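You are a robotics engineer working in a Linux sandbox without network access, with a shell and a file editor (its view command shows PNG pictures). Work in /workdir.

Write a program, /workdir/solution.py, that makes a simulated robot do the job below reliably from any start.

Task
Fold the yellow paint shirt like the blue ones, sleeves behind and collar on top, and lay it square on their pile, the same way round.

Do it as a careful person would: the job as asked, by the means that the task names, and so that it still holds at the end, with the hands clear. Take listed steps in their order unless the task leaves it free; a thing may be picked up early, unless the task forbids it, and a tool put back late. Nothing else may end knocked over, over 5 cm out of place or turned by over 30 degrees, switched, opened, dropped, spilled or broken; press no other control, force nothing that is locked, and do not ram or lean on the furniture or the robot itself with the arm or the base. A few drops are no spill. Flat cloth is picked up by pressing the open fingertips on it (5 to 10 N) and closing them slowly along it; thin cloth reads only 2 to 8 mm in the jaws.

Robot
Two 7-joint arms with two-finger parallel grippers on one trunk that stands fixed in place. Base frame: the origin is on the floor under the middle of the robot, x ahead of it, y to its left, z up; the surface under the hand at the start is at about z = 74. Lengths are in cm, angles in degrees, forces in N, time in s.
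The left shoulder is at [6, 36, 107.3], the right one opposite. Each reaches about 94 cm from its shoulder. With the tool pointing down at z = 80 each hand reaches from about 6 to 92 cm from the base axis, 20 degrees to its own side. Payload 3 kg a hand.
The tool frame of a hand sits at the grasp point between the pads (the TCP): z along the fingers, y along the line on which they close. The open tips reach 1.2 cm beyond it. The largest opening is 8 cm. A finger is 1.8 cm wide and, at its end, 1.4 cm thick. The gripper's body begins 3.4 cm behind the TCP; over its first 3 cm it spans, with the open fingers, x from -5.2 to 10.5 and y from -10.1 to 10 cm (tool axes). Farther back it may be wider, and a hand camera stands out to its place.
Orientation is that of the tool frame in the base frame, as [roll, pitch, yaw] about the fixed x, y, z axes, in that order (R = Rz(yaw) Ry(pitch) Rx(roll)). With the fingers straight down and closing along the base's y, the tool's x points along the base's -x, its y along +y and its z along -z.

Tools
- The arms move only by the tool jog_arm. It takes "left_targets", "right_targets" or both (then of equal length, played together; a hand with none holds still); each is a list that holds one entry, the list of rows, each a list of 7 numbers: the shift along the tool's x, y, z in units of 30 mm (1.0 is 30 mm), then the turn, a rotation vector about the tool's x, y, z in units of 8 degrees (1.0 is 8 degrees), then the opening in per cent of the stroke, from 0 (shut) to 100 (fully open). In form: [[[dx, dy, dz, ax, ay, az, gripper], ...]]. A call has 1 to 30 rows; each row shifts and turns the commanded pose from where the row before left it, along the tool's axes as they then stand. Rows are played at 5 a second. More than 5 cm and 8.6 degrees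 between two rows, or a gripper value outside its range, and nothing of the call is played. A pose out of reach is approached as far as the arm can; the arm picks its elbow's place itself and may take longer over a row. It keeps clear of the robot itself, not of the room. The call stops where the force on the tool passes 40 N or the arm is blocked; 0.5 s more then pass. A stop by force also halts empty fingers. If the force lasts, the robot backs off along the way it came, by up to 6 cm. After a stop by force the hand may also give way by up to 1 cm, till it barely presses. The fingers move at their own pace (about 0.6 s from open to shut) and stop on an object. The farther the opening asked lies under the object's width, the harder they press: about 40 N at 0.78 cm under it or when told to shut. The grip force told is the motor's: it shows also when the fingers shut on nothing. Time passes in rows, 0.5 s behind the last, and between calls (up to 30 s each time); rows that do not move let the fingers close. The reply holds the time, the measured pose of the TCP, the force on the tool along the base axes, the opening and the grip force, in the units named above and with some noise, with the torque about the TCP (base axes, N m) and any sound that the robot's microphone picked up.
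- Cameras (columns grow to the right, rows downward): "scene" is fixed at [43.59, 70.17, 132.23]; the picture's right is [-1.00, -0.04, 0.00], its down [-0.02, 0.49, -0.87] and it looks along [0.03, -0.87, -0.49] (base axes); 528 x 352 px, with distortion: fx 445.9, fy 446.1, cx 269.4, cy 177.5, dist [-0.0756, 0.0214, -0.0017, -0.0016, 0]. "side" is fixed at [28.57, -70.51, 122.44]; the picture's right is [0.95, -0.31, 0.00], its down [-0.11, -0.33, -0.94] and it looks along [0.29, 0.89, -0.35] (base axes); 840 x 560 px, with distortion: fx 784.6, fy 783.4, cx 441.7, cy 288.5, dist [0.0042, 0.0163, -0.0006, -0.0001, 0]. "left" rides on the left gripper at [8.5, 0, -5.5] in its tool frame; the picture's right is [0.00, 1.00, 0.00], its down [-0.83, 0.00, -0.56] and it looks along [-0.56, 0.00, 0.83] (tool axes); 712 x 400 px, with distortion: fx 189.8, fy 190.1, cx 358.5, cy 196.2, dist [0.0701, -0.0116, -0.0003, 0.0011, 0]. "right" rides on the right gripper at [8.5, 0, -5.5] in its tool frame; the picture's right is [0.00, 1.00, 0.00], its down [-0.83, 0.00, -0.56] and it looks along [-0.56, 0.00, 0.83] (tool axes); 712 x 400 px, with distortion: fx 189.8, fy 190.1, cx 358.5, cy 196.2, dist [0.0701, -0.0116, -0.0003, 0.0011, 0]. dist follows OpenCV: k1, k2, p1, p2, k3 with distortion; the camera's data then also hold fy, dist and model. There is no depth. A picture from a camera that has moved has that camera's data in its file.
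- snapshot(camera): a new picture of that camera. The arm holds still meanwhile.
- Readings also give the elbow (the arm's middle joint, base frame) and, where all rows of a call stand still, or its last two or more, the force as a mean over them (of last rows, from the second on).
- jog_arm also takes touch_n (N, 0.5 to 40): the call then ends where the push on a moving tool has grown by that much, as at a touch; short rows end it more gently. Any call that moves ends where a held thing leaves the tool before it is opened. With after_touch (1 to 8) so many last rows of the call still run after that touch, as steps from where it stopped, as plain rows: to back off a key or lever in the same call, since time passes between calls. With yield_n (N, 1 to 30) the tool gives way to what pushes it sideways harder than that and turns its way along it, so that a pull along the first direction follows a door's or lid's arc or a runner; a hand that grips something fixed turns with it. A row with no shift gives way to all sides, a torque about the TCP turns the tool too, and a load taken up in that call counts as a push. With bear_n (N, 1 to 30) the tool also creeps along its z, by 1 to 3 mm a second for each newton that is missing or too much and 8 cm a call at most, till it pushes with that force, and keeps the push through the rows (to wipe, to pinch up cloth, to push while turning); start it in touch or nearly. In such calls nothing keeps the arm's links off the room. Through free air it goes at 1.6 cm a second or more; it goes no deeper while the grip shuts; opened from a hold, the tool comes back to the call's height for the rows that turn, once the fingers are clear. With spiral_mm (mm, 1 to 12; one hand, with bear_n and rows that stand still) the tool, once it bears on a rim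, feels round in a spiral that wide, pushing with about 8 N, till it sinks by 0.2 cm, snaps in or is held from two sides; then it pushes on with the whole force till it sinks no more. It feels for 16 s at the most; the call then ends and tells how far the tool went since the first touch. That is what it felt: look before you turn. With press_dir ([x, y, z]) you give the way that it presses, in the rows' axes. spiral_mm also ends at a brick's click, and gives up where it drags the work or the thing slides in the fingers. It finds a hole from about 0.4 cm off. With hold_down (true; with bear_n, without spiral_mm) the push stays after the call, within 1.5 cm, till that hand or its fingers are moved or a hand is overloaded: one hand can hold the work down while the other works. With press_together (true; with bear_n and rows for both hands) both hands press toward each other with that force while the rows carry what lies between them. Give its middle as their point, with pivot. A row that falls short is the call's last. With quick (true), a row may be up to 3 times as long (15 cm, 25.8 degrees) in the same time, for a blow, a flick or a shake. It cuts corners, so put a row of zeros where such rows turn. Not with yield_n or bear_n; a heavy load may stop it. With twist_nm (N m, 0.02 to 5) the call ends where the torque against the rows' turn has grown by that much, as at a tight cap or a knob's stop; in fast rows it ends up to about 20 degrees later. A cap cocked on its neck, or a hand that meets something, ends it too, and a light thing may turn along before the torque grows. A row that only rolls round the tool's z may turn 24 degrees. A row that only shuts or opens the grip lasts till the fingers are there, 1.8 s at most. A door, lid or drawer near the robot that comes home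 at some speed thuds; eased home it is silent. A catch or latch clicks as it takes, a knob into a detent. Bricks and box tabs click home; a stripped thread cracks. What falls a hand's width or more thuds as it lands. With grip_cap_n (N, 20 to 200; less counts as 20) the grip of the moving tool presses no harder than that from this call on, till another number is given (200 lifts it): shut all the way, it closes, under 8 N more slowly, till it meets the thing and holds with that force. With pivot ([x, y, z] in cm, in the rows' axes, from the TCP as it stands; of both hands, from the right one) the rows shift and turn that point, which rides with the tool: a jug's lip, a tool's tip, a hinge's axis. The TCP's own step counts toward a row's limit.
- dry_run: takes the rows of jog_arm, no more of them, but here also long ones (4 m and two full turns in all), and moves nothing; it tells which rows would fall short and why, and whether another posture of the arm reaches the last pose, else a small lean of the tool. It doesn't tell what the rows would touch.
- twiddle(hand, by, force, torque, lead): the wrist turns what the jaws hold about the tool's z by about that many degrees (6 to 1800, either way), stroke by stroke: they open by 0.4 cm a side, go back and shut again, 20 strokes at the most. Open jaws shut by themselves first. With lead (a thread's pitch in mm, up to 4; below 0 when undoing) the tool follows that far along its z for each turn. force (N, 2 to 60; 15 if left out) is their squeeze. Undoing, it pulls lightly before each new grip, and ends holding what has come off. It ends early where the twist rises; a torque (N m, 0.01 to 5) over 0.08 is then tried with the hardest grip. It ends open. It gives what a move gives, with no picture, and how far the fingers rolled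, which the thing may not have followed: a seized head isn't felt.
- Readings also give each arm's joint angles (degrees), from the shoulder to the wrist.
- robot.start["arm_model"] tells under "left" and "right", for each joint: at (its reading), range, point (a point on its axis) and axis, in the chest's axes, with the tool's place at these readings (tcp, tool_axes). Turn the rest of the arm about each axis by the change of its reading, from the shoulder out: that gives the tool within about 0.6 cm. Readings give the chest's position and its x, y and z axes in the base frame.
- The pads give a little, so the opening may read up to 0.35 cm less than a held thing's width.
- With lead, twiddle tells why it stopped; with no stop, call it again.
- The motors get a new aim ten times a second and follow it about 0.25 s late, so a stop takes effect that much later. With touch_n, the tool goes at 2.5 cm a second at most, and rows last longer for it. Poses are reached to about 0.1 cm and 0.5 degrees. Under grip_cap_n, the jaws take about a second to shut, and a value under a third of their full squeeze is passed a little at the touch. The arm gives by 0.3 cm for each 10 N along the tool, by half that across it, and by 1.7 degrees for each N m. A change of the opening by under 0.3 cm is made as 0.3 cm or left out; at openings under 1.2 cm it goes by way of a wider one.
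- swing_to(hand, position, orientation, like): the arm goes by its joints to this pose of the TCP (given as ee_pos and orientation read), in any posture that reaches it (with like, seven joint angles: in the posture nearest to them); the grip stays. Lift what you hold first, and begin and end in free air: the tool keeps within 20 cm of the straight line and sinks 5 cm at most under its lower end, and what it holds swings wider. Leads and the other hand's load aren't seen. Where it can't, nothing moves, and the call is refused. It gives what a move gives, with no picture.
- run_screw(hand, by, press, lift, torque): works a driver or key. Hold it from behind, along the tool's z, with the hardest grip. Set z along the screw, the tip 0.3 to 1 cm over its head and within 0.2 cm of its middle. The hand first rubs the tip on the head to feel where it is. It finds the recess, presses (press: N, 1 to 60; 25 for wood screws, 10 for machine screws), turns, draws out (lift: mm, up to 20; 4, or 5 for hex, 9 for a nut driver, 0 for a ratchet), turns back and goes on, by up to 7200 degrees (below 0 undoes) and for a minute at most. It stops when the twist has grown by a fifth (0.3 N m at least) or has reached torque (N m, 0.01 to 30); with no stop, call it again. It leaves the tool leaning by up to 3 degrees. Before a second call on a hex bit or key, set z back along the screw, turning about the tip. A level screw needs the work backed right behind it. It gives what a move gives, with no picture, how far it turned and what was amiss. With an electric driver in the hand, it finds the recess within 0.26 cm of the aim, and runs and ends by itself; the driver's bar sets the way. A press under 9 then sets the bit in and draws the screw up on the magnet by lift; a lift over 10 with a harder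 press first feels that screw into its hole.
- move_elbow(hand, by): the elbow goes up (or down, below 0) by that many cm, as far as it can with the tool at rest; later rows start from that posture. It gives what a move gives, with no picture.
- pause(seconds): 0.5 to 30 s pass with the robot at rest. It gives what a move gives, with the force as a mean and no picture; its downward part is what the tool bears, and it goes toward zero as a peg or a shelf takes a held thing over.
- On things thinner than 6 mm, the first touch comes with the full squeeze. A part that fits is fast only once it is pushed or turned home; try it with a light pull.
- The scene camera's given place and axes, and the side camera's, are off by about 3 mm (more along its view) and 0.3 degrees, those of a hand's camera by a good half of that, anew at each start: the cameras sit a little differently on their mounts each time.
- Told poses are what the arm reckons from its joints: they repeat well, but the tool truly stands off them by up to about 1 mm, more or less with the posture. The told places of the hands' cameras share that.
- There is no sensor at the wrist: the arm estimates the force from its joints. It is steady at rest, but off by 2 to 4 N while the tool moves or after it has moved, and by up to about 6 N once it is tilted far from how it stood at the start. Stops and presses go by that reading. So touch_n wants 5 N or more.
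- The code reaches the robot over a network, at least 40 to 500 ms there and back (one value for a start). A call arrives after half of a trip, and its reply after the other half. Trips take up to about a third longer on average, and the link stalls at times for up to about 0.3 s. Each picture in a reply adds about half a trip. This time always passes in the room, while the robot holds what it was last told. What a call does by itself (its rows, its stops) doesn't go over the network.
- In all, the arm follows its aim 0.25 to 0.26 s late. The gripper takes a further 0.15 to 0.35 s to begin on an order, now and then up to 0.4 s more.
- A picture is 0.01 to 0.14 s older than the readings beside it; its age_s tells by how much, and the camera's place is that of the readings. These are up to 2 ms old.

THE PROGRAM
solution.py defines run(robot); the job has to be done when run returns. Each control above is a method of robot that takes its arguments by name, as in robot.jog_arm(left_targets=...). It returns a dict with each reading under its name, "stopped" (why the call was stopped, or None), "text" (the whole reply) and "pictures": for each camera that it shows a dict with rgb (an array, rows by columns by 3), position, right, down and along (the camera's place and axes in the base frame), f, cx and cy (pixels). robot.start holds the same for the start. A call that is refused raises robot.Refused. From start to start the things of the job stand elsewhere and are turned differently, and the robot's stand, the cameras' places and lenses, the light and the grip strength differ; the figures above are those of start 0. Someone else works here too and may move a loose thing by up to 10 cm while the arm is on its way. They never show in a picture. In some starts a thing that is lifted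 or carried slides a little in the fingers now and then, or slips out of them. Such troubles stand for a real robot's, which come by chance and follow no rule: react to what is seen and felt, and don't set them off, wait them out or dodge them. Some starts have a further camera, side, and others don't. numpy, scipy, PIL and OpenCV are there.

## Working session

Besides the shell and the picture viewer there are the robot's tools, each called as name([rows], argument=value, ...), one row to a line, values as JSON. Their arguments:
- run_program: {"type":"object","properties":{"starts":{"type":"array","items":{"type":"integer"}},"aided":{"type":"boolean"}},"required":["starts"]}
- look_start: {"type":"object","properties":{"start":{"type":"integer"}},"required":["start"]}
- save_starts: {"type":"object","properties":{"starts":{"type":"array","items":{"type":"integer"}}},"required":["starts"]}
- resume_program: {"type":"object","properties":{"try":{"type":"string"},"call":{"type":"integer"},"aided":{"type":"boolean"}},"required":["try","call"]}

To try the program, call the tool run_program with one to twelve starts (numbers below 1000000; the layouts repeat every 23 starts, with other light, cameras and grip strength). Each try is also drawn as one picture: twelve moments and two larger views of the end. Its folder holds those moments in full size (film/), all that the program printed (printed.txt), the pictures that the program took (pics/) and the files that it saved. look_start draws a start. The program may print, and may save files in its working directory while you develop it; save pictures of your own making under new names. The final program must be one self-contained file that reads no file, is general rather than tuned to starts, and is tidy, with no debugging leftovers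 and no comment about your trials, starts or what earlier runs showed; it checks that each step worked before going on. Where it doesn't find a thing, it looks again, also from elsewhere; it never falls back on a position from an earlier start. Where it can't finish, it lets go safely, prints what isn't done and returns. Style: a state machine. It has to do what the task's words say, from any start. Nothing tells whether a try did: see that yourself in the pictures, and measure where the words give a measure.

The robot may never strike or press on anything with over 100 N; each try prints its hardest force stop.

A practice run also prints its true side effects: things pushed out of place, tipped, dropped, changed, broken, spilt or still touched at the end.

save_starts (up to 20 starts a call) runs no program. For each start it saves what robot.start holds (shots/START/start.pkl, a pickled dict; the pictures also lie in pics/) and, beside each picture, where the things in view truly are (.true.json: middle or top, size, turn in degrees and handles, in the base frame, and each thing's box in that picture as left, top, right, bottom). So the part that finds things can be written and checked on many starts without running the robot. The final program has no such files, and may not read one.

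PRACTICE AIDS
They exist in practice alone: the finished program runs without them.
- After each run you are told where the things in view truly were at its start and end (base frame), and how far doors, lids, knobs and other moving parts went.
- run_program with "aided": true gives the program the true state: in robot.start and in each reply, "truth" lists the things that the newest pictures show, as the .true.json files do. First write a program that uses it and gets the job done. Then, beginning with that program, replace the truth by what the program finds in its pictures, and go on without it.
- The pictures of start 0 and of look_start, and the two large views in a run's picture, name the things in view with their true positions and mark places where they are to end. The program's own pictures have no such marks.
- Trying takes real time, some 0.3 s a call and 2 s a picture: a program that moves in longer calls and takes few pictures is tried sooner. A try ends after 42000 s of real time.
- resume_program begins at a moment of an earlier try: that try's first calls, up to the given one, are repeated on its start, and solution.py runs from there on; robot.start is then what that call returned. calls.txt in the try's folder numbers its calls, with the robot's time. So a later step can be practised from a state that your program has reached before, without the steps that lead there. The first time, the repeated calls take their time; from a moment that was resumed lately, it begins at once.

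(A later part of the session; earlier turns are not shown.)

```bash
cd /workdir && ls && ls dev src && wc -l src/*.py && cat src/a_geometry.py src/b_vision.py
```

```text
__pycache__
dev
pics
runs
shots
solution.py
src
start0
dev:
build.sh
crop.py
crops.py
debug.py
e1.py
e2.py
e3.py
e4.py
e5.py
e6.py
e7.py
ends.py
layouts.py
lib.py
m1.png
m2.png
mont.py
summ.py
t1.py
t2.py
t3.py
t4.py
t5.py
t6.py
t7.py
t8.py
var.py
vis.py

src:
a_geometry.py
b_vision.py
c_arms.py
d_poses.py
e_job.py
   94 src/a_geometry.py
  223 src/b_vision.py
   81 src/c_arms.py
   71 src/d_poses.py
  107 src/e_job.py
  576 total
"""Fold the yellow shirt like the blue ones and lay it on their pile.

Both hands pinch the left fold line, lay the shirt face down and roll it back,
which puts both sleeves behind.  They then pinch the strip across its middle,
so that it hangs folded in half, and lay it on the pile, collar first.
Lengths are in cm and angles in degrees.  In a shirt's own frame, u runs from
the hem (or the fold) to the collar and v to the left.
"""
from dataclasses import dataclass

import cv2
import numpy as np
from scipy.ndimage import map_coordinates
from scipy.spatial.transform import Rotation

HANDS = ("left", "right")
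UP = np.array([0.0, 0.0, 1.0])
TABLE = 74.0


def mirrored(half):
    """A symmetric outline, anticlockwise, from its left half."""
    half = np.array(half, float)
    return np.vstack([half * [1, -1], half[-2::-1]])


def ellipse(u, along, across):
    t = np.linspace(0, 2 * np.pi, 24, endpoint=False)
    return np.c_[u + along * np.cos(t), across * np.sin(t)]


# The open shirt, from the middle of its hem.
SHIRT = mirrored([(0, 16.6), (26, 16.6), (24.7, 20.3), (33.6, 25.7),
                  (40.6, 14), (44.6, 5.5), (43.4, 0)])
SHIRT_LENGTH = 44.6
PRINT_U = 28.4
# A folded shirt of the pile, from its middle.
FOLDED = mirrored([(-11.2, 7.8), (-9.5, 9.2), (8.6, 9.0), (11.1, 5.2), (10.2, 0)])
FOLDED_PRINT_U = -4.8
FOLDED_SIZE = (22.9, 18.9)
PILE_TOP = TABLE + 4.2


# ---------------------------------------------------------------- geometry

def unit(angle):
    return np.array([np.cos(np.radians(angle)), np.sin(np.radians(angle)), 0.0])


def about(axis, angle):
    return Rotation.from_rotvec(np.radians(angle) * np.asarray(axis)).as_matrix()


def down(yaw):
    """Fingers down; at yaw 0 they close along y and the camera is behind them."""
    return about(UP, yaw) @ np.diag([-1.0, 1.0, -1.0])


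def wrap(angle):
    return (angle + 180) % 360 - 180


@dataclass
class Place:
    """A point on the table and a heading."""
    x: float
    y: float
    heading: float

    @property
    def u(self):
        return unit(self.heading)

    @property
    def v(self):
        return unit(self.heading + 90)

    def at(self, u, v, z=0.0):
        return np.array([self.x, self.y, z]) + u * self.u + v * self.v

    def moved(self, u, v, turn=0.0):
        return Place(*self.at(u, v)[:2], self.heading + turn)

    def local(self, points):
        return (np.asarray(points)[..., :2] - [self.x, self.y]) @ np.c_[self.u[:2], self.v[:2]]

    def differs(self, other, shift, turn):
        return (np.hypot(self.x - other.x, self.y - other.y) > shift
                or abs(wrap(self.heading - other.heading)) > turn)

    def __str__(self):
        return f"({self.x:.1f}, {self.y:.1f}) at {self.heading:.1f} degrees"


# ---------------------------------------------------------------- vision

CELL = 0.25
MAP_X = np.arange(10, 95, CELL)
MAP_Y = np.arange(-85, 65, CELL)
MAP_GRID = np.stack(np.meshgrid(MAP_X, MAP_Y, indexing="ij"), axis=-1)


def hsv_of(rgb):
    return cv2.split(cv2.cvtColor(rgb.astype(np.float32) / 255, cv2.COLOR_RGB2HSV))


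def hue_split(picture):
    """The hue between wood and yellow cloth under this camera's colour cast."""
    hue, saturation, value = hsv_of(cv2.GaussianBlur(picture["rgb"], (0, 0), 1.5))
    warm = hue[(saturation > 0.35) & (value > 0.2) & (hue > 15) & (hue < 65)]
    if warm.size < 2000:
        return None
    split = np.mean(np.percentile(warm, [5, 95]))
    for _ in range(10):
        wood, cloth = warm[warm <= split], warm[warm > split]
        if min(wood.size, cloth.size) < 500:
            return None
        wood, cloth = np.median(wood), np.median(cloth)
        split = (wood + cloth) / 2
    return split if cloth > 1.3 * wood else None


class TopView:
    """A picture redrawn from above on a level plane, sorted by colour."""

    def __init__(self, picture, split, z):
        self.eye, self.z = np.asarray(picture["position"], float), z
        ray = np.dstack([MAP_GRID, np.full(MAP_GRID.shape[:2], z)]) - self.eye
        depth = np.maximum(ray @ picture["along"], 1e-3)
        x, y = ray @ picture["right"] / depth, ray @ picture["down"] / depth
        x, y = np.clip(x, -3, 3), np.clip(y, -3, 3)
        k1, k2, p1, p2, k3 = picture.get("dist", np.zeros(5))
        r2 = x * x + y * y
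        gain = 1 + r2 * (k1 + r2 * (k2 + r2 * k3))
        col = picture["cx"] + picture["f"] * (x * gain + 2 * p1 * x * y + p2 * (r2 + 2 * x * x))
        row = picture["cy"] + picture.get("fy", picture["f"]) * (
            y * gain + p1 * (r2 + 2 * y * y) + 2 * p2 * x * y)
        rows, cols = picture["rgb"].shape[:2]
        self.seen = (r2 < 3.5) & (col > 1) & (col < cols - 2) & (row > 1) & (row < rows - 2)
        self.rgb = cv2.remap(cv2.GaussianBlur(picture["rgb"], (0, 0), 0.7),
                             np.where(self.seen, col, -9).astype(np.float32),
                             np.where(self.seen, row, -9).astype(np.float32), cv2.INTER_LINEAR)
        hue, saturation, value = hsv_of(self.rgb)
        lit = self.seen & (value > 0.1)
        self.yellow = lit & (saturation > 0.4) & (hue > split) & (hue < 75)
        self.wood = lit & (saturation > 0.3) & (hue > 12) & (hue <= split)
        self.blue = self.seen & (value > 0.05) & (saturation > 0.22) & (hue > 170) & (hue < 235)
        self.pale = self.seen & (saturation < 0.33) & (value > 0.35) & ~self.wood & ~self.blue


def largest(mask):
    """The largest patch of a mask, with its holes filled."""
    mask = cv2.morphologyEx(mask.astype(np.uint8), cv2.MORPH_OPEN, np.ones((3, 3), np.uint8))
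    contours, _ = cv2.findContours(mask, cv2.RETR_EXTERNAL, cv2.CHAIN_APPROX_NONE)
    patch = np.zeros_like(mask)
    if contours:
        cv2.drawContours(patch, [max(contours, key=cv2.contourArea)], 0, 1, cv2.FILLED)
    return patch > 0


def area(mask):
    return np.count_nonzero(mask) * CELL ** 2


def placed(outline, poses):
    """An outline at many poses (x, y, heading): an array of poses by points by 2."""
    turn = np.radians(poses[:, 2:3])
    c, s = np.cos(turn), np.sin(turn)
    return np.stack([poses[:, :1] + c * outline[:, 0] - s * outline[:, 1],
                     poses[:, 1:2] + s * outline[:, 0] + c * outline[:, 1]], axis=-1)


def densified(outline, spacing=1.0):
    ends = np.roll(outline, -1, axis=0)
    return np.vstack([np.linspace(a, b, int(np.ceil(np.linalg.norm(b - a) / spacing)), endpoint=False)
                      for a, b in zip(outline, ends)])


class Evidence:
    """A signed map that can be summed inside outlines, by Green's theorem."""

    def __init__(self, weights):
        weights = cv2.GaussianBlur(weights.astype(np.float32), (0, 0), 1.0)
        self.running = (np.cumsum(weights, axis=0) - weights / 2) * CELL

    def inside(self, outlines):
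        step = np.roll(outlines, -1, axis=1) - outlines
        cells = (outlines + step / 2 - [MAP_X[0], MAP_Y[0]]) / CELL
        sums = map_coordinates(self.running, np.moveaxis(cells, -1, 0), order=1, mode="nearest")
        return (sums * step[..., 1]).sum(axis=1)


def best_place(score, guesses):
    """Climb from the best few guesses to the pose with the highest score."""
    moves = np.stack(np.meshgrid(*[(0, -1, 1)] * 3), axis=-1).reshape(-1, 3) * [1, 1, 2.5]
    found = []
    for pose in guesses[np.argsort(-score(guesses))[:4]]:
        for size in (2, 1, 0.5, 0.25, 0.12, 0.06):
            for _ in range(12):
                scores = score(pose + size * moves)
                if scores.argmax() == 0:
                    break
                pose = pose + size * moves[scores.argmax()]
        found.append((scores.max(), *pose))
    _, x, y, heading = max(found)
    return Place(x, y, wrap(heading))


def guesses_round(mask, middle_u):
    """Poses of any heading that put a thing's middle near the middle of a mask."""
    x, y = MAP_GRID[mask].mean(axis=0)
    shifts = (-6, -3, 0, 3, 6)
    return np.array([[x + dx - middle_u * unit(a)[0], y + dy - middle_u * unit(a)[1], a]
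                     for a in range(-180, 180, 10) for dx in shifts for dy in shifts])


def mask_of(outline, place):
    points = placed(outline, np.array([[place.x, place.y, place.heading]]))[0]
    cells = (points - [MAP_X[0], MAP_Y[0]]) / CELL
    mask = np.zeros(MAP_GRID.shape[:2], np.uint8)
    cv2.fillPoly(mask, [np.round(cells[:, ::-1] * 16).astype(np.int32)], 1, shift=4)
    return mask > 0


def find_shirt(views):
    """Where the open shirt lies, and how well it fills its outline (0 to 1)."""
    votes = sum(v.yellow.astype(float) - v.wood - v.blue for v in views)
    cloth = largest(votes > 0)
    if area(cloth) < 300:
        return None, 0.0
    evidence, outline = Evidence(np.clip(votes, -1, 1)), densified(SHIRT)
    place = best_place(lambda poses: evidence.inside(placed(outline, poses)), guesses_round(cloth, 23))
    model = mask_of(SHIRT, place)
    wrong = area(model & (votes < 0)) + area(cloth & ~model)
    return place, area(cloth & model) / (area(cloth & model) + wrong)


def find_pile(views, near=None):
    """Where the pile's top shirt lies, and which share of it shows (0 to 1)."""
    blue = largest(np.any([v.blue for v in views], axis=0))
    if area(blue) < 60:
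        return None, 0.0
    rim, emblem = densified(FOLDED, 0.7), ellipse(FOLDED_PRINT_U, 5.1, 6.6)
    cues = []
    for view in views:
        top = view.blue | (view.pale & filled_hull(blue))
        cues.append((view, Evidence(top.astype(float) - view.wood - 0.5 * (view.pale & ~top)),
                     Evidence((view.pale & top).astype(float) - view.blue)))

    def on_plane(view, points, z):
        return view.eye[:2] + (points - view.eye[:2]) * (view.eye[2] - view.z) / (view.eye[2] - z)

    def score(poses):
        edge, total = placed(rim, poses), 0.0
        along = np.roll(edge, -1, axis=1) - np.roll(edge, 1, axis=1)
        for view, body, white in cues:
            facing = ((view.eye[:2] - edge) * along[..., ::-1] * [1, -1]).sum(axis=-1) > 0
            shape = np.where(facing[..., None], on_plane(view, edge, TABLE + 0.6),
                             on_plane(view, edge, PILE_TOP - 1.2))
            total += body.inside(shape)
            total += white.inside(on_plane(view, placed(emblem, poses), PILE_TOP - 0.4))
        return total

    guesses = guesses_round(blue, 0)
    if near is not None:
        guesses = guesses[np.abs(wrap(guesses[:, 2] - near.heading)) < 45]
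    place = best_place(score, guesses)
    model = mask_of(FOLDED, place)
    shown = np.any([v.blue | v.pale for v in views], axis=0) & filled_hull(blue)
    return place, area(shown & model) / area(model)


def filled_hull(mask):
    hull = np.zeros(mask.shape, np.uint8)
    cv2.fillConvexPoly(hull, cv2.convexHull(cv2.findNonZero(mask.astype(np.uint8))), 1)
    return hull > 0


@dataclass
class Packet:
    """The shirt when partly or wholly folded: its frame is at its middle."""
    place: Place
    length: float
    width: float
    fill: float
    print_at: np.ndarray
    print_area: float
    mask: np.ndarray

    def __str__(self):
        return (f"{self.length:.1f} by {self.width:.1f} cm at {self.place}, fill {self.fill:.2f}, "
                f"print {self.print_area:.0f} cm2 at {np.round(self.print_at, 1).tolist()}")


def find_packet(views, heading):
    """The folded cloth's outline, with its long axis near the given heading."""
    votes = sum(v.yellow.astype(float) - v.wood - v.blue for v in views)
    mask = largest(cv2.morphologyEx((votes > 0).astype(np.uint8), cv2.MORPH_CLOSE,
                                    np.ones((5, 5), np.uint8)))
    if area(mask) < 150:
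        return None
    mask |= filled_hull(mask) & (votes == 0)
    points = MAP_GRID[mask]

    def bounds(angle):
        return np.percentile(Place(0, 0, angle).local(points[::3]), [0.7, 99.3], axis=0)

    heading = min(heading + np.arange(-30, 30.1, 3), key=lambda a: np.prod(np.ptp(bounds(a), axis=0)))
    heading = min(heading + np.arange(-3, 3.1, 0.5), key=lambda a: np.prod(np.ptp(bounds(a), axis=0)))
    low, high = bounds(heading)
    length, width = (high - low) / 0.986
    place = Place(0, 0, heading).moved(*(low + high) / 2)
    white = largest(mask & (votes <= 0) & np.any([v.pale for v in views], axis=0))
    print_at = place.local(MAP_GRID[white]).mean(axis=0) if white.any() else np.zeros(2)
    return Packet(place, length, width, area(mask) / (length * width), print_at, area(white), mask)
```

```bash
cd /workdir && cat src/c_arms.py src/d_poses.py src/e_job.py
```

```text
# ---------------------------------------------------------------- arms

class Trouble(Exception):
    """A step did not work."""


class Arms:
    """Both arms, moved through waypoints: dicts of hand -> (position, rotation[, opening])."""

    def __init__(self, robot):
        self.robot, self.reading = robot, robot.start
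        self.opening = {h: 0.0 if self.gap(h) < 1.2 else min(100.0, self.gap(h) / 0.08) for h in HANDS}

    def gap(self, hand):
        return self.reading[hand + "_finger_gap"]

    def position(self, hand):
        return np.array(self.reading[hand + "_ee_pos"], float)

    def rotation(self, hand):
        return Rotation.from_euler("xyz", self.reading[hand + "_orientation"], degrees=True).as_matrix()

    def pose(self, hand):
        return self.position(hand), self.rotation(hand)

    def rows(self, hand, poses, limited=True):
        position, rotation = self.pose(hand)
        rows = []
        for goal, turned, opening in poses:
            shift = rotation.T @ (goal - position)
            turn = Rotation.from_matrix(rotation.T @ turned).as_rotvec(degrees=True)
            if limited:
                shift *= min(1, 4.9 / max(np.linalg.norm(shift), 1e-9))
                turn *= min(1, 8.5 / max(np.linalg.norm(turn), 1e-9))
            rows.append([float(n) for n in (*shift / 3, *turn / 8, np.clip(opening, 0, 100))])
            position = position + rotation @ shift
            rotation = rotation @ Rotation.from_rotvec(turn, degrees=True).as_matrix()
        return [rows]

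    def tracks(self, ways, step, turn):
        """The waypoints cut into rows of at most that step and turn."""
        now = {h: (*self.pose(h), self.opening[h]) for h in ways[0]}
        tracks = {h: [] for h in now}
        for way in ways:
            goal = {h: (*way[h], now[h][2])[:3] for h in now}
            spin = {h: Rotation.from_matrix(now[h][1].T @ goal[h][1]).as_rotvec() for h in now}
            count = int(np.ceil(max(max(np.linalg.norm(goal[h][0] - now[h][0]) / step,
                                        np.degrees(np.linalg.norm(spin[h])) / turn, 1) for h in now)))
            for h, (position, rotation, opening) in now.items():
                tracks[h] += [(position + t * (goal[h][0] - position),
                               rotation @ Rotation.from_rotvec(t * spin[h]).as_matrix(),
                               opening + t * (goal[h][2] - opening))
                              for t in np.arange(1, count + 1) / count]
            now = goal
        return tracks

    def move(self, *ways, step=4.5, turn=8.0):
        tracks = self.tracks(ways, step, turn)
        count = len(next(iter(tracks.values())))
        for part in np.array_split(np.arange(count), -(-count // 30)):
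            poses = {h: track[part[0]:part[-1] + 1] for h, track in tracks.items()}
            self.jog({h: self.rows(h, poses[h]) for h in poses})
            miss = max(np.linalg.norm(self.position(h) - poses[h][-1][0]) for h in poses)
            if self.reading["stopped"] or miss > 1.5:
                raise Trouble(f"a move ended {miss:.1f} cm short ({self.reading['stopped'] or 'no stop'})")

    def grip(self, hands, opening, rows=1, **options):
        self.jog({h: [[[0.0] * 6 + [float(o)] for o in np.linspace(self.opening[h], opening, rows + 1)[1:]]]
                  for h in hands}, **options)

    def jog(self, rows, **options):
        self.reading = self.robot.jog_arm(**{h + "_targets": r for h, r in rows.items()}, **options)
        for hand, played in rows.items():
            self.opening[hand] = played[0][-1][6]

    def reaches(self, *ways):
        rows = {h + "_targets": self.rows(h, [(*way[h][:2], 50) for way in ways], limited=False)
                for h in ways[0]}
        return "fall short" not in self.robot.dry_run(**rows)["text"]


# ---------------------------------------------------------------- hand poses

SHOULDER = {"left": np.array([6, 36, 107.3]), "right": np.array([6, -36, 107.3])}
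SIDE = {"left": 1, "right": -1}
HAND_LENGTH, WRIST_OFFSET = 20.7, 8.8
LONGEST_ARM, SHORTEST_ARM = 70.9, 36.0     # shoulder to wrist, with a margin

SIDE_FOLD_V = 9.1                # the fold line, from the shirt's middle line
SIDE_GRIP_U = (2.0, 39.5)        # where the right and the left hand hold that line
HALF_FOLD_U = 21.2               # the cross fold, from the hem
HALF_GRIP_V = 7.0                # where the hands hold it, to either side
HALF_GRIP_ROLL = 15.0
ROLLS = (20, 25)


def along_side(line, z, v=0.0):
    """The hands at the two ends of a side fold, cameras outward."""
    half = (SIDE_GRIP_U[1] - SIDE_GRIP_U[0]) / 2
    return {"left": (line.at(half, v, z), down(line.heading - 180)),
            "right": (line.at(-half, v, z), down(line.heading))}


def leaning(place, hand, lean, roll):
    """Fingers that close along u, lean toward the collar and are rolled inward."""
    return (about(place.v, -lean) @ about(place.u, -SIDE[hand] * roll)
            @ down(place.heading - SIDE[hand] * 90))


def across(place, z, spread=None, roll=None):
    """The hands side by side on the cross fold, cameras outward."""
    spread = HALF_GRIP_V if spread is None else spread
    roll = HALF_GRIP_ROLL if roll is None else roll
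    return {h: (place.at(0, SIDE[h] * spread, z), leaning(place, h, 0, roll)) for h in HANDS}


def from_shoulder(hand, position, rotation):
    """The vector from the shoulder to the back of the hand."""
    return position - HAND_LENGTH * rotation[:, 2] - SHOULDER[hand]


def stretch(hand, position, rotation):
    """The least distance from shoulder to wrist that this pose allows."""
    arm = from_shoulder(hand, position, rotation)
    along = arm @ rotation[:, 2]
    return np.hypot(along, np.sqrt(arm @ arm - along ** 2) - WRIST_OFFSET)


def over_pile(pile, u, height, lean, rolls=None, spread=None):
    """The cross fold held over the pile.

    The left hand rolls as far as its reach needs, and the right one leans less
    where its arm would be cramped.
    """
    spread = HALF_GRIP_V if spread is None else spread
    rolls = rolls or ROLLS
    left, right = (pile.at(u, SIDE[h] * spread, PILE_TOP + height) for h in HANDS)
    for roll in np.linspace(rolls[0], 35, 7):
        left_turn = leaning(pile, "left", lean, roll)
        if stretch("left", left, left_turn) <= LONGEST_ARM:
            break
    for right_lean in np.linspace(min(lean, 30), 0, 13):
        right_turn = leaning(pile, "right", right_lean, rolls[1])
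        if np.linalg.norm(from_shoulder("right", right, right_turn)) >= SHORTEST_ARM:
            break
    return {"left": (left, left_turn), "right": (right, right_turn)}


def opened(way, opening):
    return {hand: (*pose[:2], opening) for hand, pose in way.items()}


# ---------------------------------------------------------------- the job

HOLDS_CLOTH = 0.15       # jaw gap with any cloth in it
HOLDS_FLAP = 0.43        # jaw gap with body and flap in it
LOOK_OVER_PILE = (2, 24, 40)
LAY_ON_PILE = ((11, 23, 50), (9.5, 20, 50), (3, 15, 45), (-5.3, 7, 35), (-8.3, 4.3, 32), (-10, 2.8, 30))


class Job:
    def __init__(self, robot):
        self.robot, self.arms = robot, Arms(robot)
        self.splits = {}
        self.pictures = {}
        self.shirt = self.strip = self.pile = None

    def look(self, cameras=HANDS):
        self.pictures = {c: self.robot.snapshot(camera=c)["pictures"][c] for c in cameras}

    def views(self, z):
        for camera, picture in self.pictures.items():
            self.splits[camera] = self.splits.get(camera) or hue_split(picture)
        return [TopView(p, self.splits[c] or 36.5, z) for c, p in self.pictures.items()]

    def pinch(self, hands, force):
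        self.arms.grip(hands, self.arms.opening[hands[0]], 4, bear_n=force)
        self.arms.grip(hands, 0, 4, bear_n=force)
        return min(self.arms.gap(h) for h in hands)

    def survey(self):
        self.pictures = {c: self.robot.start["pictures"][c] for c in HANDS}
        self.shirt, match = find_shirt(self.views(TABLE + 0.3))
        self.pile, shown = find_pile(self.views(PILE_TOP - 0.7))
        print("shirt", self.shirt, match, "pile", self.pile, shown)
        return self.take_side

    def take_side(self):
        arms = self.arms
        line = self.shirt.moved(np.mean(SIDE_GRIP_U), SIDE_FOLD_V)
        arms.move({"left": (np.array([58, 25, 98]), down(-90), 50),
                   "right": (np.array([42, -10, 98]), down(line.heading), 50)},
                  along_side(line, TABLE + 12), along_side(line, TABLE + 7))
        self.look()
        arms.move(along_side(line, TABLE + 2.1))
        self.pinch(HANDS, 7)
        self.line = line
        return self.fold_sides

    def fold_sides(self):
        arms, line = self.arms, self.line
        board = Place(49.5, 27, 3)

        def held(right, height):
            return along_side(board, TABLE + height, -right)

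        arms.move(along_side(line, TABLE + 6), along_side(line, TABLE + 26, -4), held(3, 37), held(0, 37), step=3)
        arms.move(held(2, 35.5), held(8, 32), held(32, 8), held(38, 3.5), step=2.2)
        end = 39.6 - 4 * SIDE_FOLD_V
        arms.move(held(35, 5.5), held(end + 2, 5.5), held(end + 1, 4.2), held(end, 2.6), step=2.2)
        arms.move(opened(held(end - 0.3, 2.7), 30))
        middle = board.moved(1.5, -end - SIDE_FOLD_V)
        arms.move(held(end - 1.7, 4), held(end - 1.7, 12), opened(across(middle, TABLE + 30, 17, 0), 65))
        self.look()
        self.strip = find_packet(self.views(TABLE + 0.7), board.heading)
        print("strip", self.strip)
        return self.take_middle

    def take_middle(self):
        arms, strip = self.arms, self.strip
        self.line = line = strip.place.moved(HALF_FOLD_U - strip.length / 2, 0)
        arms.move(opened(across(line, TABLE + 7), 65))
        self.look()
        arms.move(across(line, TABLE + 2.6))
        if self.pinch(HANDS, 8) < HOLDS_FLAP:
            self.look()
            return None
        return self.carry

    def carry(self):
        arms = self.arms
        arms.move(across(self.line, TABLE + 27), step=2.5)
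        arms.move(across(Place(58, -5, self.pile.heading / 2), TABLE + 28),
                  over_pile(self.pile, *LOOK_OVER_PILE), step=3.5, turn=6)
        self.look()
        self.pile, shown = find_pile(self.views(PILE_TOP - 0.7), self.pile)
        print("pile", self.pile, shown)
        return self.lay

    def lay(self):
        arms, pile = self.arms, self.pile
        arms.move(*[over_pile(pile, *point) for point in LAY_ON_PILE], step=2)
        arms.move(opened(over_pile(pile, -10.3, 2.9, 30), 35))
        arms.move(over_pile(pile, -11.5, 4, 28, (30, 27)), over_pile(pile, -10, 9, 25, (32, 25), 9), step=2)
        arms.move({"left": (pile.at(-5, 24, PILE_TOP + 20), leaning(pile, "left", 20, 20), 100),
                   "right": (pile.at(-3, -10, PILE_TOP + 20), leaning(pile, "right", 0, 10), 100)},
                  {"left": (np.array([45, 12, 104]), down(-45)),
                   "right": (pile.at(2, 0, PILE_TOP + 29), down(pile.heading))})
        self.look(("right",))
        packet = find_packet(self.views(PILE_TOP + 1.3), pile.heading)
        print("packet", packet, pile.local([packet.place.x, packet.place.y]))
        self.look(("side", "scene"))
        return None


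def run(robot):
    state = Job(robot).survey
    while state:
        state = state()
```

```bash
cd /workdir && cat dev/debug.py dev/var.py dev/layouts.py dev/e7.py dev/ends.py dev/build.sh
```

```text
# ---- dev logging
class _Spy:
    def __init__(s, robot): s._r = robot; s.n = 0; s.lastT = None
    def __getattr__(s, k):
        f = getattr(s._r, k)
        if k in ('start', 'Refused'): return f
        def g(**kw):
            r = f(**kw); s.n += 1
            if k == 'dry_run': print(f'  [{s.n}] dry', r['text'][:200].replace('\n', ' / ')); return r
            if k != 'snapshot':
                print(f'  [{s.n}]', r['t'], *[f'{a}={b}' for a, b in kw.items() if 'targets' not in a], r['stopped'] or '',
                      *[f"| {h[0]} {np.round(r[h+'_ee_pos'],1).tolist()} Fz{r[h+'_ft_force'][2]} g{r[h+'_finger_gap']}" for h in HANDS], flush=True)
                extra = [l for l in r['text'].split('\n') if not l.startswith(('left', 'right', 'chest', 't:', 'stops so'))]
                if extra: print('     ', extra)
            elif 'truth' in r:
                y = [t for t in r['truth'] if 'yellow' in t['name']]
                if y and (s.lastT != s.n - 1): print(f'  [{s.n}] T', *[f"{a}={b}" for a, b in y[0].items() if a not in ('name', 'lies_open')])
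                if y: s.lastT = s.n
            return r
        return g
_run = run
def run(robot): _run(_Spy(robot))

VARIANTS={
 3:dict(SIDE_FOLD_V=8.3,HALF_GRIP_V=6.2),2:dict(SIDE_FOLD_V=8.3,HALF_GRIP_V=6.2),8:dict(SIDE_FOLD_V=8.3,HALF_GRIP_V=6.2),
 1:dict(SIDE_FOLD_V=8.3,HALF_GRIP_V=5.2),17:dict(SIDE_FOLD_V=8.3,HALF_GRIP_V=5.2),13:dict(SIDE_FOLD_V=8.3,HALF_GRIP_V=5.2),
 5:dict(SIDE_FOLD_V=9.1,HALF_GRIP_V=5.5),22:dict(SIDE_FOLD_V=9.1,HALF_GRIP_V=5.5),11:dict(SIDE_FOLD_V=9.1,HALF_GRIP_V=5.5),
 4:dict(SIDE_FOLD_V=8.6,HALF_GRIP_V=6.5,HALF_GRIP_ROLL=3,ROLLS=(30,30)),9:dict(SIDE_FOLD_V=8.6,HALF_GRIP_V=6.5,HALF_GRIP_ROLL=3,ROLLS=(30,30)),10:dict(SIDE_FOLD_V=8.6,HALF_GRIP_V=6.5,HALF_GRIP_ROLL=3,ROLLS=(30,30)),
}
_run2=run
def run(robot):
    b=max([t for t in robot.start['truth'] if 'blue' in t['name']],key=lambda t:t['centre'][2])
    i=int(np.argmin([np.hypot(L[3]-b['centre'][0],L[4]-b['centre'][1])+abs(L[5]-b['yaw']-90) for L in LAYOUTS]))
    print('layout',i,VARIANTS.get(i)); globals().update(VARIANTS.get(i,{}))
    _run2(robot)
LAYOUTS=[[34.8, 5.7, -3.9, 45.4, -40.8, 31.0], [27.9, 14.7, 3.0, 47.5, -37.7, -27.0], [30.2, 3.4, 8.5, 53.1, -45.6, 28.0], [35.2, 7.1, -6.4, 55.5, -41.2, 15.0], [32.8, 10.6, -9.1, 53.1, -42.8, 27.0], [37.2, 1.2, 16.5, 48.1, -35.0, -27.0], [26.5, 1.3, -1.8, 43.7, -43.1, -4.0], [37.0, 1.9, 21.3, 49.5, -37.3, 25.0], [33.2, 9.4, -9.7, 52.9, -41.6, -3.0], [34.5, 20.2, -19.4, 47.5, -37.7, 0.0], [28.1, -7.2, -1.5, 43.3, -48.7, -5.0], [32.0, 11.5, -12.4, 50.0, -44.2, -10.0], [30.8, 5.8, -5.4, 45.1, -36.7, -10.0], [29.1, 2.8, 1.8, 51.4, -38.4, 1.0], [29.1, 3.0, -1.0, 54.1, -46.3, -17.0], [31.1, 0.3, 0.9, 60.7, -50.6, 5.0], [27.6, 1.0, 1.9, 53.8, -41.3, 26.0], [30.4, 14.8, 0.2, 53.7, -36.7, -23.0], [32.7, 4.7, -9.9, 47.0, -44.4, 13.0], [34.2, 10.0, 2.7,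 52.8, -39.5, -18.0], [30.6, 11.6, -9.2, 42.6, -40.3, 15.0], [34.5, -7.4, 3.3, 42.6, -40.2, 3.0], [34.4, 3.0, 11.2, 51.5, -39.3, -20.0]]
import re
SHOULDER={'left':np.array([6,36,107.3]),'right':np.array([6,-36,107.3])}
def stretch(hand,p,R):
    z=R[:,2]; d=p-20.7*z-SHOULDER[hand]; al=d@z
    return np.hypot(al,np.sqrt(d@d-al*al)-8.8)
def cramp(p,R): return np.linalg.norm(p-20.7*R[:,2]-SHOULDER['right'])
def hold(pl,u,h,lean,w=7.,reach=70.7,r0=15,rr=15,cr=36,lmax=30):
    pL,pR=pl.at(u,w,PILE_TOP+h),pl.at(u,-w,PILE_TOP+h)
    for roll in np.arange(r0,36,2.5):
        RL=about(pl.v,-lean)@about(pl.u,-roll)@down(pl.heading-90)
        if stretch('left',pL,RL)<=reach: break
    for lr in np.arange(min(lean,lmax),-1,-2.5):
        RR=about(pl.v,-lr)@about(pl.u,rr)@down(pl.heading+90)
        if cramp(pR,RR)>=cr: break
    return {'left':(pL,RL),'right':(pR,RR)},(float(roll),round(float(stretch('left',pL,RL)),1),float(lr))
def dry(A,ways):
    rows={h+'_targets':A.rows(h,[(*w[h][:2],50) for w in ways],limited=False) for h in ways[0]}
    t=A.robot.dry_run(**rows)['text'].replace('\n',' / ')
    t=re.sub(r'; (another|no clear)[^/]*','',t).replace(' hand would fall short','').replace('the arm would meet','meet').replace('every row is in reach','OK')
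    return t[:300]
def pair(pl,z,w=7.,r=0): return {'left':(pl.at(0,w,z),about(pl.u,-r)@down(pl.heading-90)),'right':(pl.at(0,-w,z),about(pl.u,r)@down(pl.heading+90))}
def run(robot):
    A=Arms(robot)
    A.move(pair(Place(51,5,0),101,15),pair(Place(51,18,3),101))
    for i,(*_,px,py,a) in enumerate(LAYOUTS):
        if i in (14,15): continue
        pl=Place(px,py,a); print(i,(px,py,a))
        for name,kw,ls in (('A',dict(lmax=0),1),('B',dict(lmax=30),1),('C',dict(lmax=30,rr=25,r0=20),1)):
            H=[hold(pl,*w,**kw) for w in ((2,24,40),(11,23,50),(9.5,20,50),(0,11,40),(-7,4.5,33),(-10.2,2.8,30),(-11.5,4,25))]+[hold(pl,-6,18,25,w=11,**kw)]
            print('   ',name,[h[1][2] for h in H],dry(A,[pair(Place(58,-5,a/2),102,r=15)]+[h[0] for h in H]),flush=True)
# ends.py out rows: each row = run_dir:picnames(comma):z ; rectified in the pile's frame (or strip)
import sys,glob,re; sys.path.insert(0,'dev')
from vis import *; exec(open('dev/layouts.py').read())
def own(p,x,y,a,z,h=17,S=11,box=True):
    g=h-np.arange(int(2*h*S))/S; U,V=np.meshgrid(g,g,indexing='ij'); c,s=np.cos(np.radians(a)),np.sin(np.radians(a))
    u,v=project(p,np.dstack([x+U*c-V*s,y+U*s+V*c,np.full_like(U,z)]))
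    im=cv2.remap(p['rgb'],u.astype('f4'),v.astype('f4'),cv2.INTER_CUBIC)
    if box: cv2.rectangle(im,(int((h-9.45)*S),int((h-11.45)*S)),(int((h+9.45)*S),int((h+11.45)*S)),(255,0,0),1)
    return im
def crop(p,x,y,z,N=374,half=19):
    u,v=project(p,[x,y,z]); d=np.linalg.norm(np.array([x,y,z])-p['position']); r=int(p['f']*half/d)
    return cv2.resize(cv2.getRectSubPix(p['rgb'],(2*r,2*r),(float(u),float(v))),(N,N),interpolation=cv2.INTER_CUBIC)
if __name__=='__main__':
    rows=[]
    for a in sys.argv[1:]:
        d,names=a.split(':'); d=glob.glob(f'runs/{d}')[0]; L=LAYOUTS[int(d.split('start')[-1])%23]; ims=[]
        for n in names.split(','):
            strip=n.endswith('s'); raw=n.endswith('r'); k=int(n.rstrip('sr')); f=sorted(glob.glob(f'{d}/pics/*.png'))[k] if k<0 else glob.glob(f'{d}/pics/{k:03d}_*.png')[0]; p=load(f)
            if strip: im=own(p,51,16.5,3,74.8,25,374/50,False)
            elif raw or 'side' in f or 'scene' in f: im=crop(p,L[3],L[4],80)
            else: im=own(p,*L[3:],79.2)
            cv2.putText(im,d[5:]+' '+f.split('/')[-1][:-4],(4,14),0,.45,(255,255,255)); ims.append(im[:374,:374])
        rows.append(ims)
    n=max(map(len,rows)); save('dev/m1.png',np.vstack([np.hstack(r+[r[0]*0]*(n-len(r))) for r in rows]))
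#!/bin/bash
# build.sh [extra files...]
cd /workdir; cat src/[a-z]_*.py "$@" > solution.py; python3 -m py_compile solution.py && echo built
```

```bash
cd /workdir && ls runs | tail -20; ls runs/012_start3 runs/012_start3/pics; python3 dev/ends.py 012_start3:16s,-3,-2,-1 012_start2:16s,-3,-2,-1 012_start8:16s,-3,-2,-1
```

```text
006_start0
007_start0
008_start0
009_start0
010_start0
011_start19
011_start3
011_start6
012_start1
012_start10
012_start11
012_start13
012_start17
012_start2
012_start22
012_start3
012_start4
012_start5
012_start8
012_start9
runs/012_start3:
calls.txt
film
film.png
pics
printed.txt
solution.py

runs/012_start3/pics:
000_left.json
000_left.png
000_right.json
000_right.png
000_scene.json
000_scene.png
000_side.json
000_side.png
003_left.json
003_left.png
004_right.json
004_right.png
016_left.json
016_left.png
017_right.json
017_right.png
020_left.json
020_left.png
021_right.json
021_right.png
029_left.json
029_left.png
030_right.json
030_right.png
037_right.json
037_right.png
038_side.json
038_side.png
039_scene.json
039_scene.pngTraceback (most recent call last):
  File "/workdir/dev/ends.py", line 18, in <module>
    strip=n.endswith('s'); raw=n.endswith('r'); k=int(n.rstrip('sr')); f=sorted(glob.glob(f'{d}/pics/*.png'))[k] if k<0 else glob.glob(f'{d}/pics/{k:03d}_*.png')[0]; p=load(f)
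                                                                                                                             ~~~~~~~~~~~~~~~~~~~~~~~~~~~~~~~~~~~~^^^
IndexError: list index out of range
```

View /workdir/dev/m1.png

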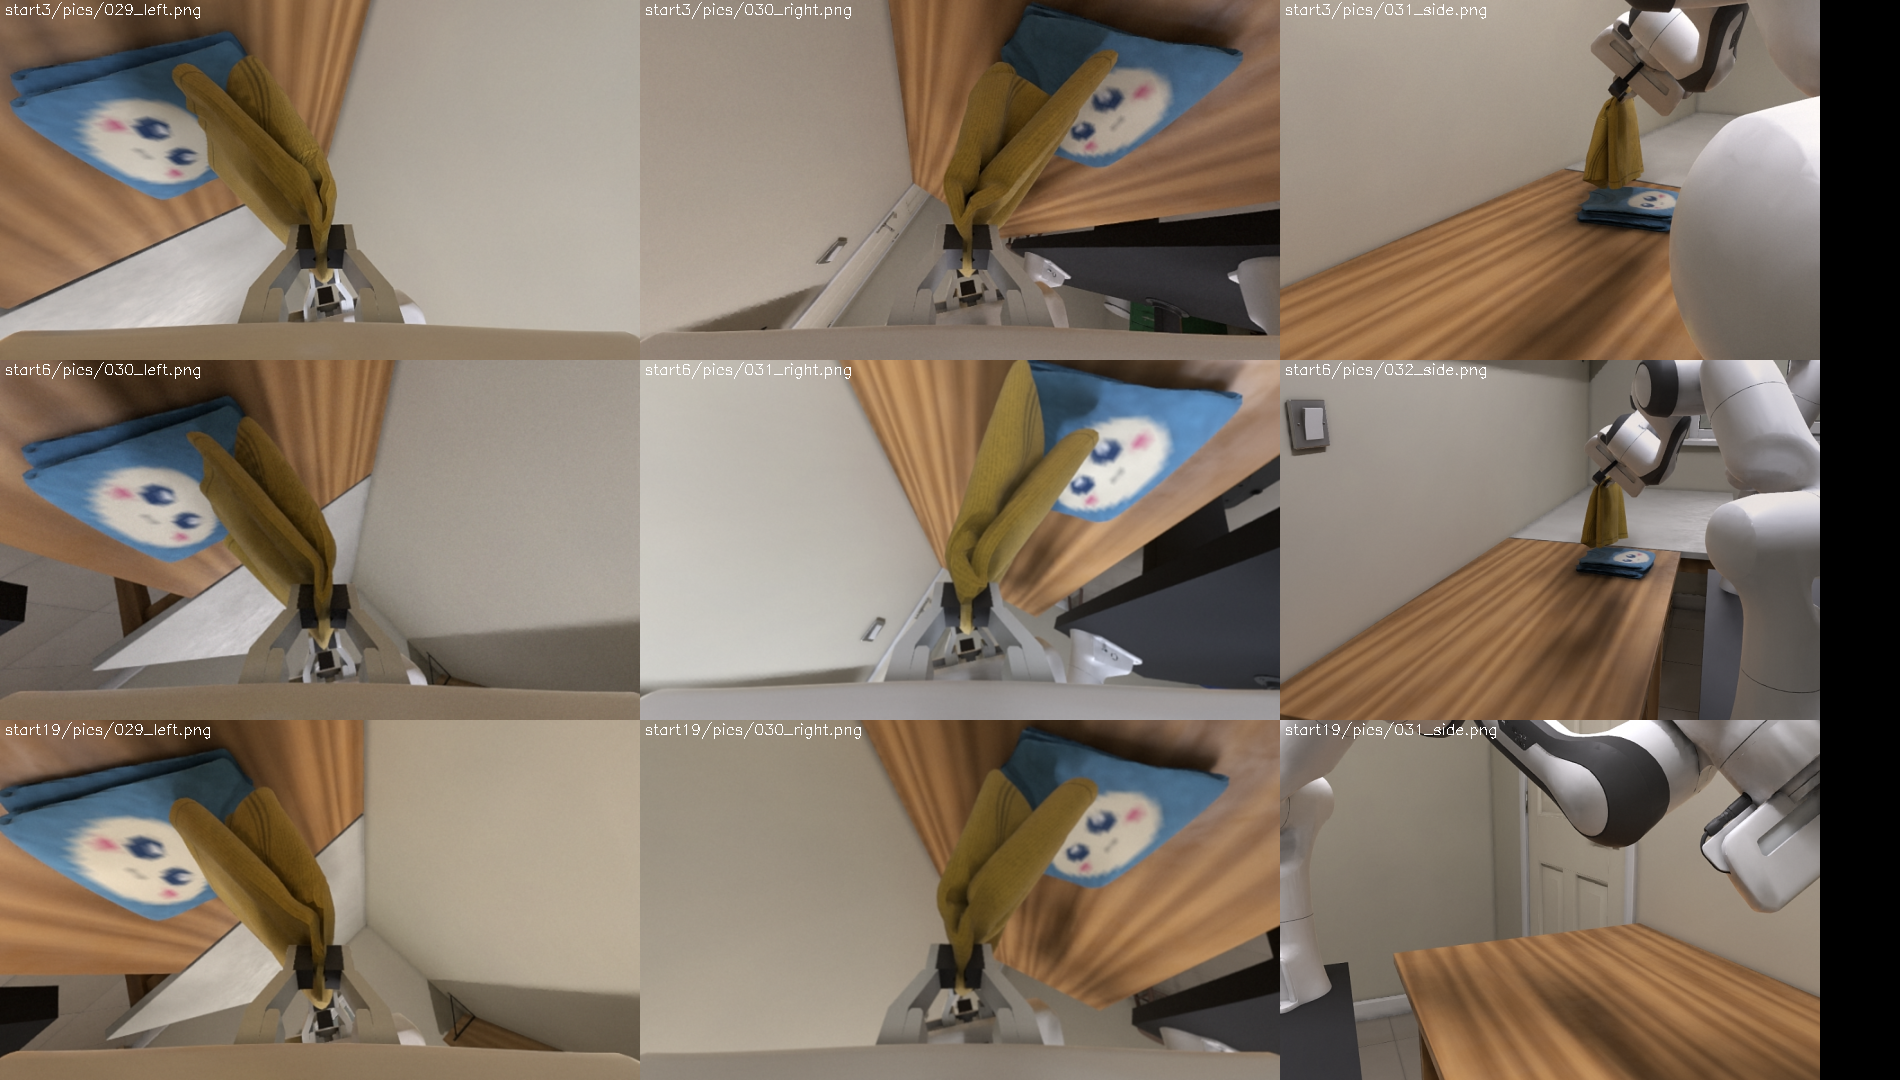

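```bash
cd /workdir && python3 dev/ends.py 012_start3:-9s,-3,-2,-1 012_start2:-9s,-3,-2,-1 012_start8:-9s,-3,-2,-1 && cp dev/m1.png dev/m2.png && python3 dev/ends.py 012_start1:-9s,-3,-2,-1 012_start17:-9s,-3,-2,-1 012_start13:-9s,-3,-2,-1 && cp dev/m1.png dev/m3.png && python3 dev/ends.py 012_start5:-9s,-3,-2,-1 012_start22:-9s,-3,-2,-1 012_start11:-9s,-3,-2,-1 012_start10:-9s,-3,-2,-1
```

```text
(no output)
```

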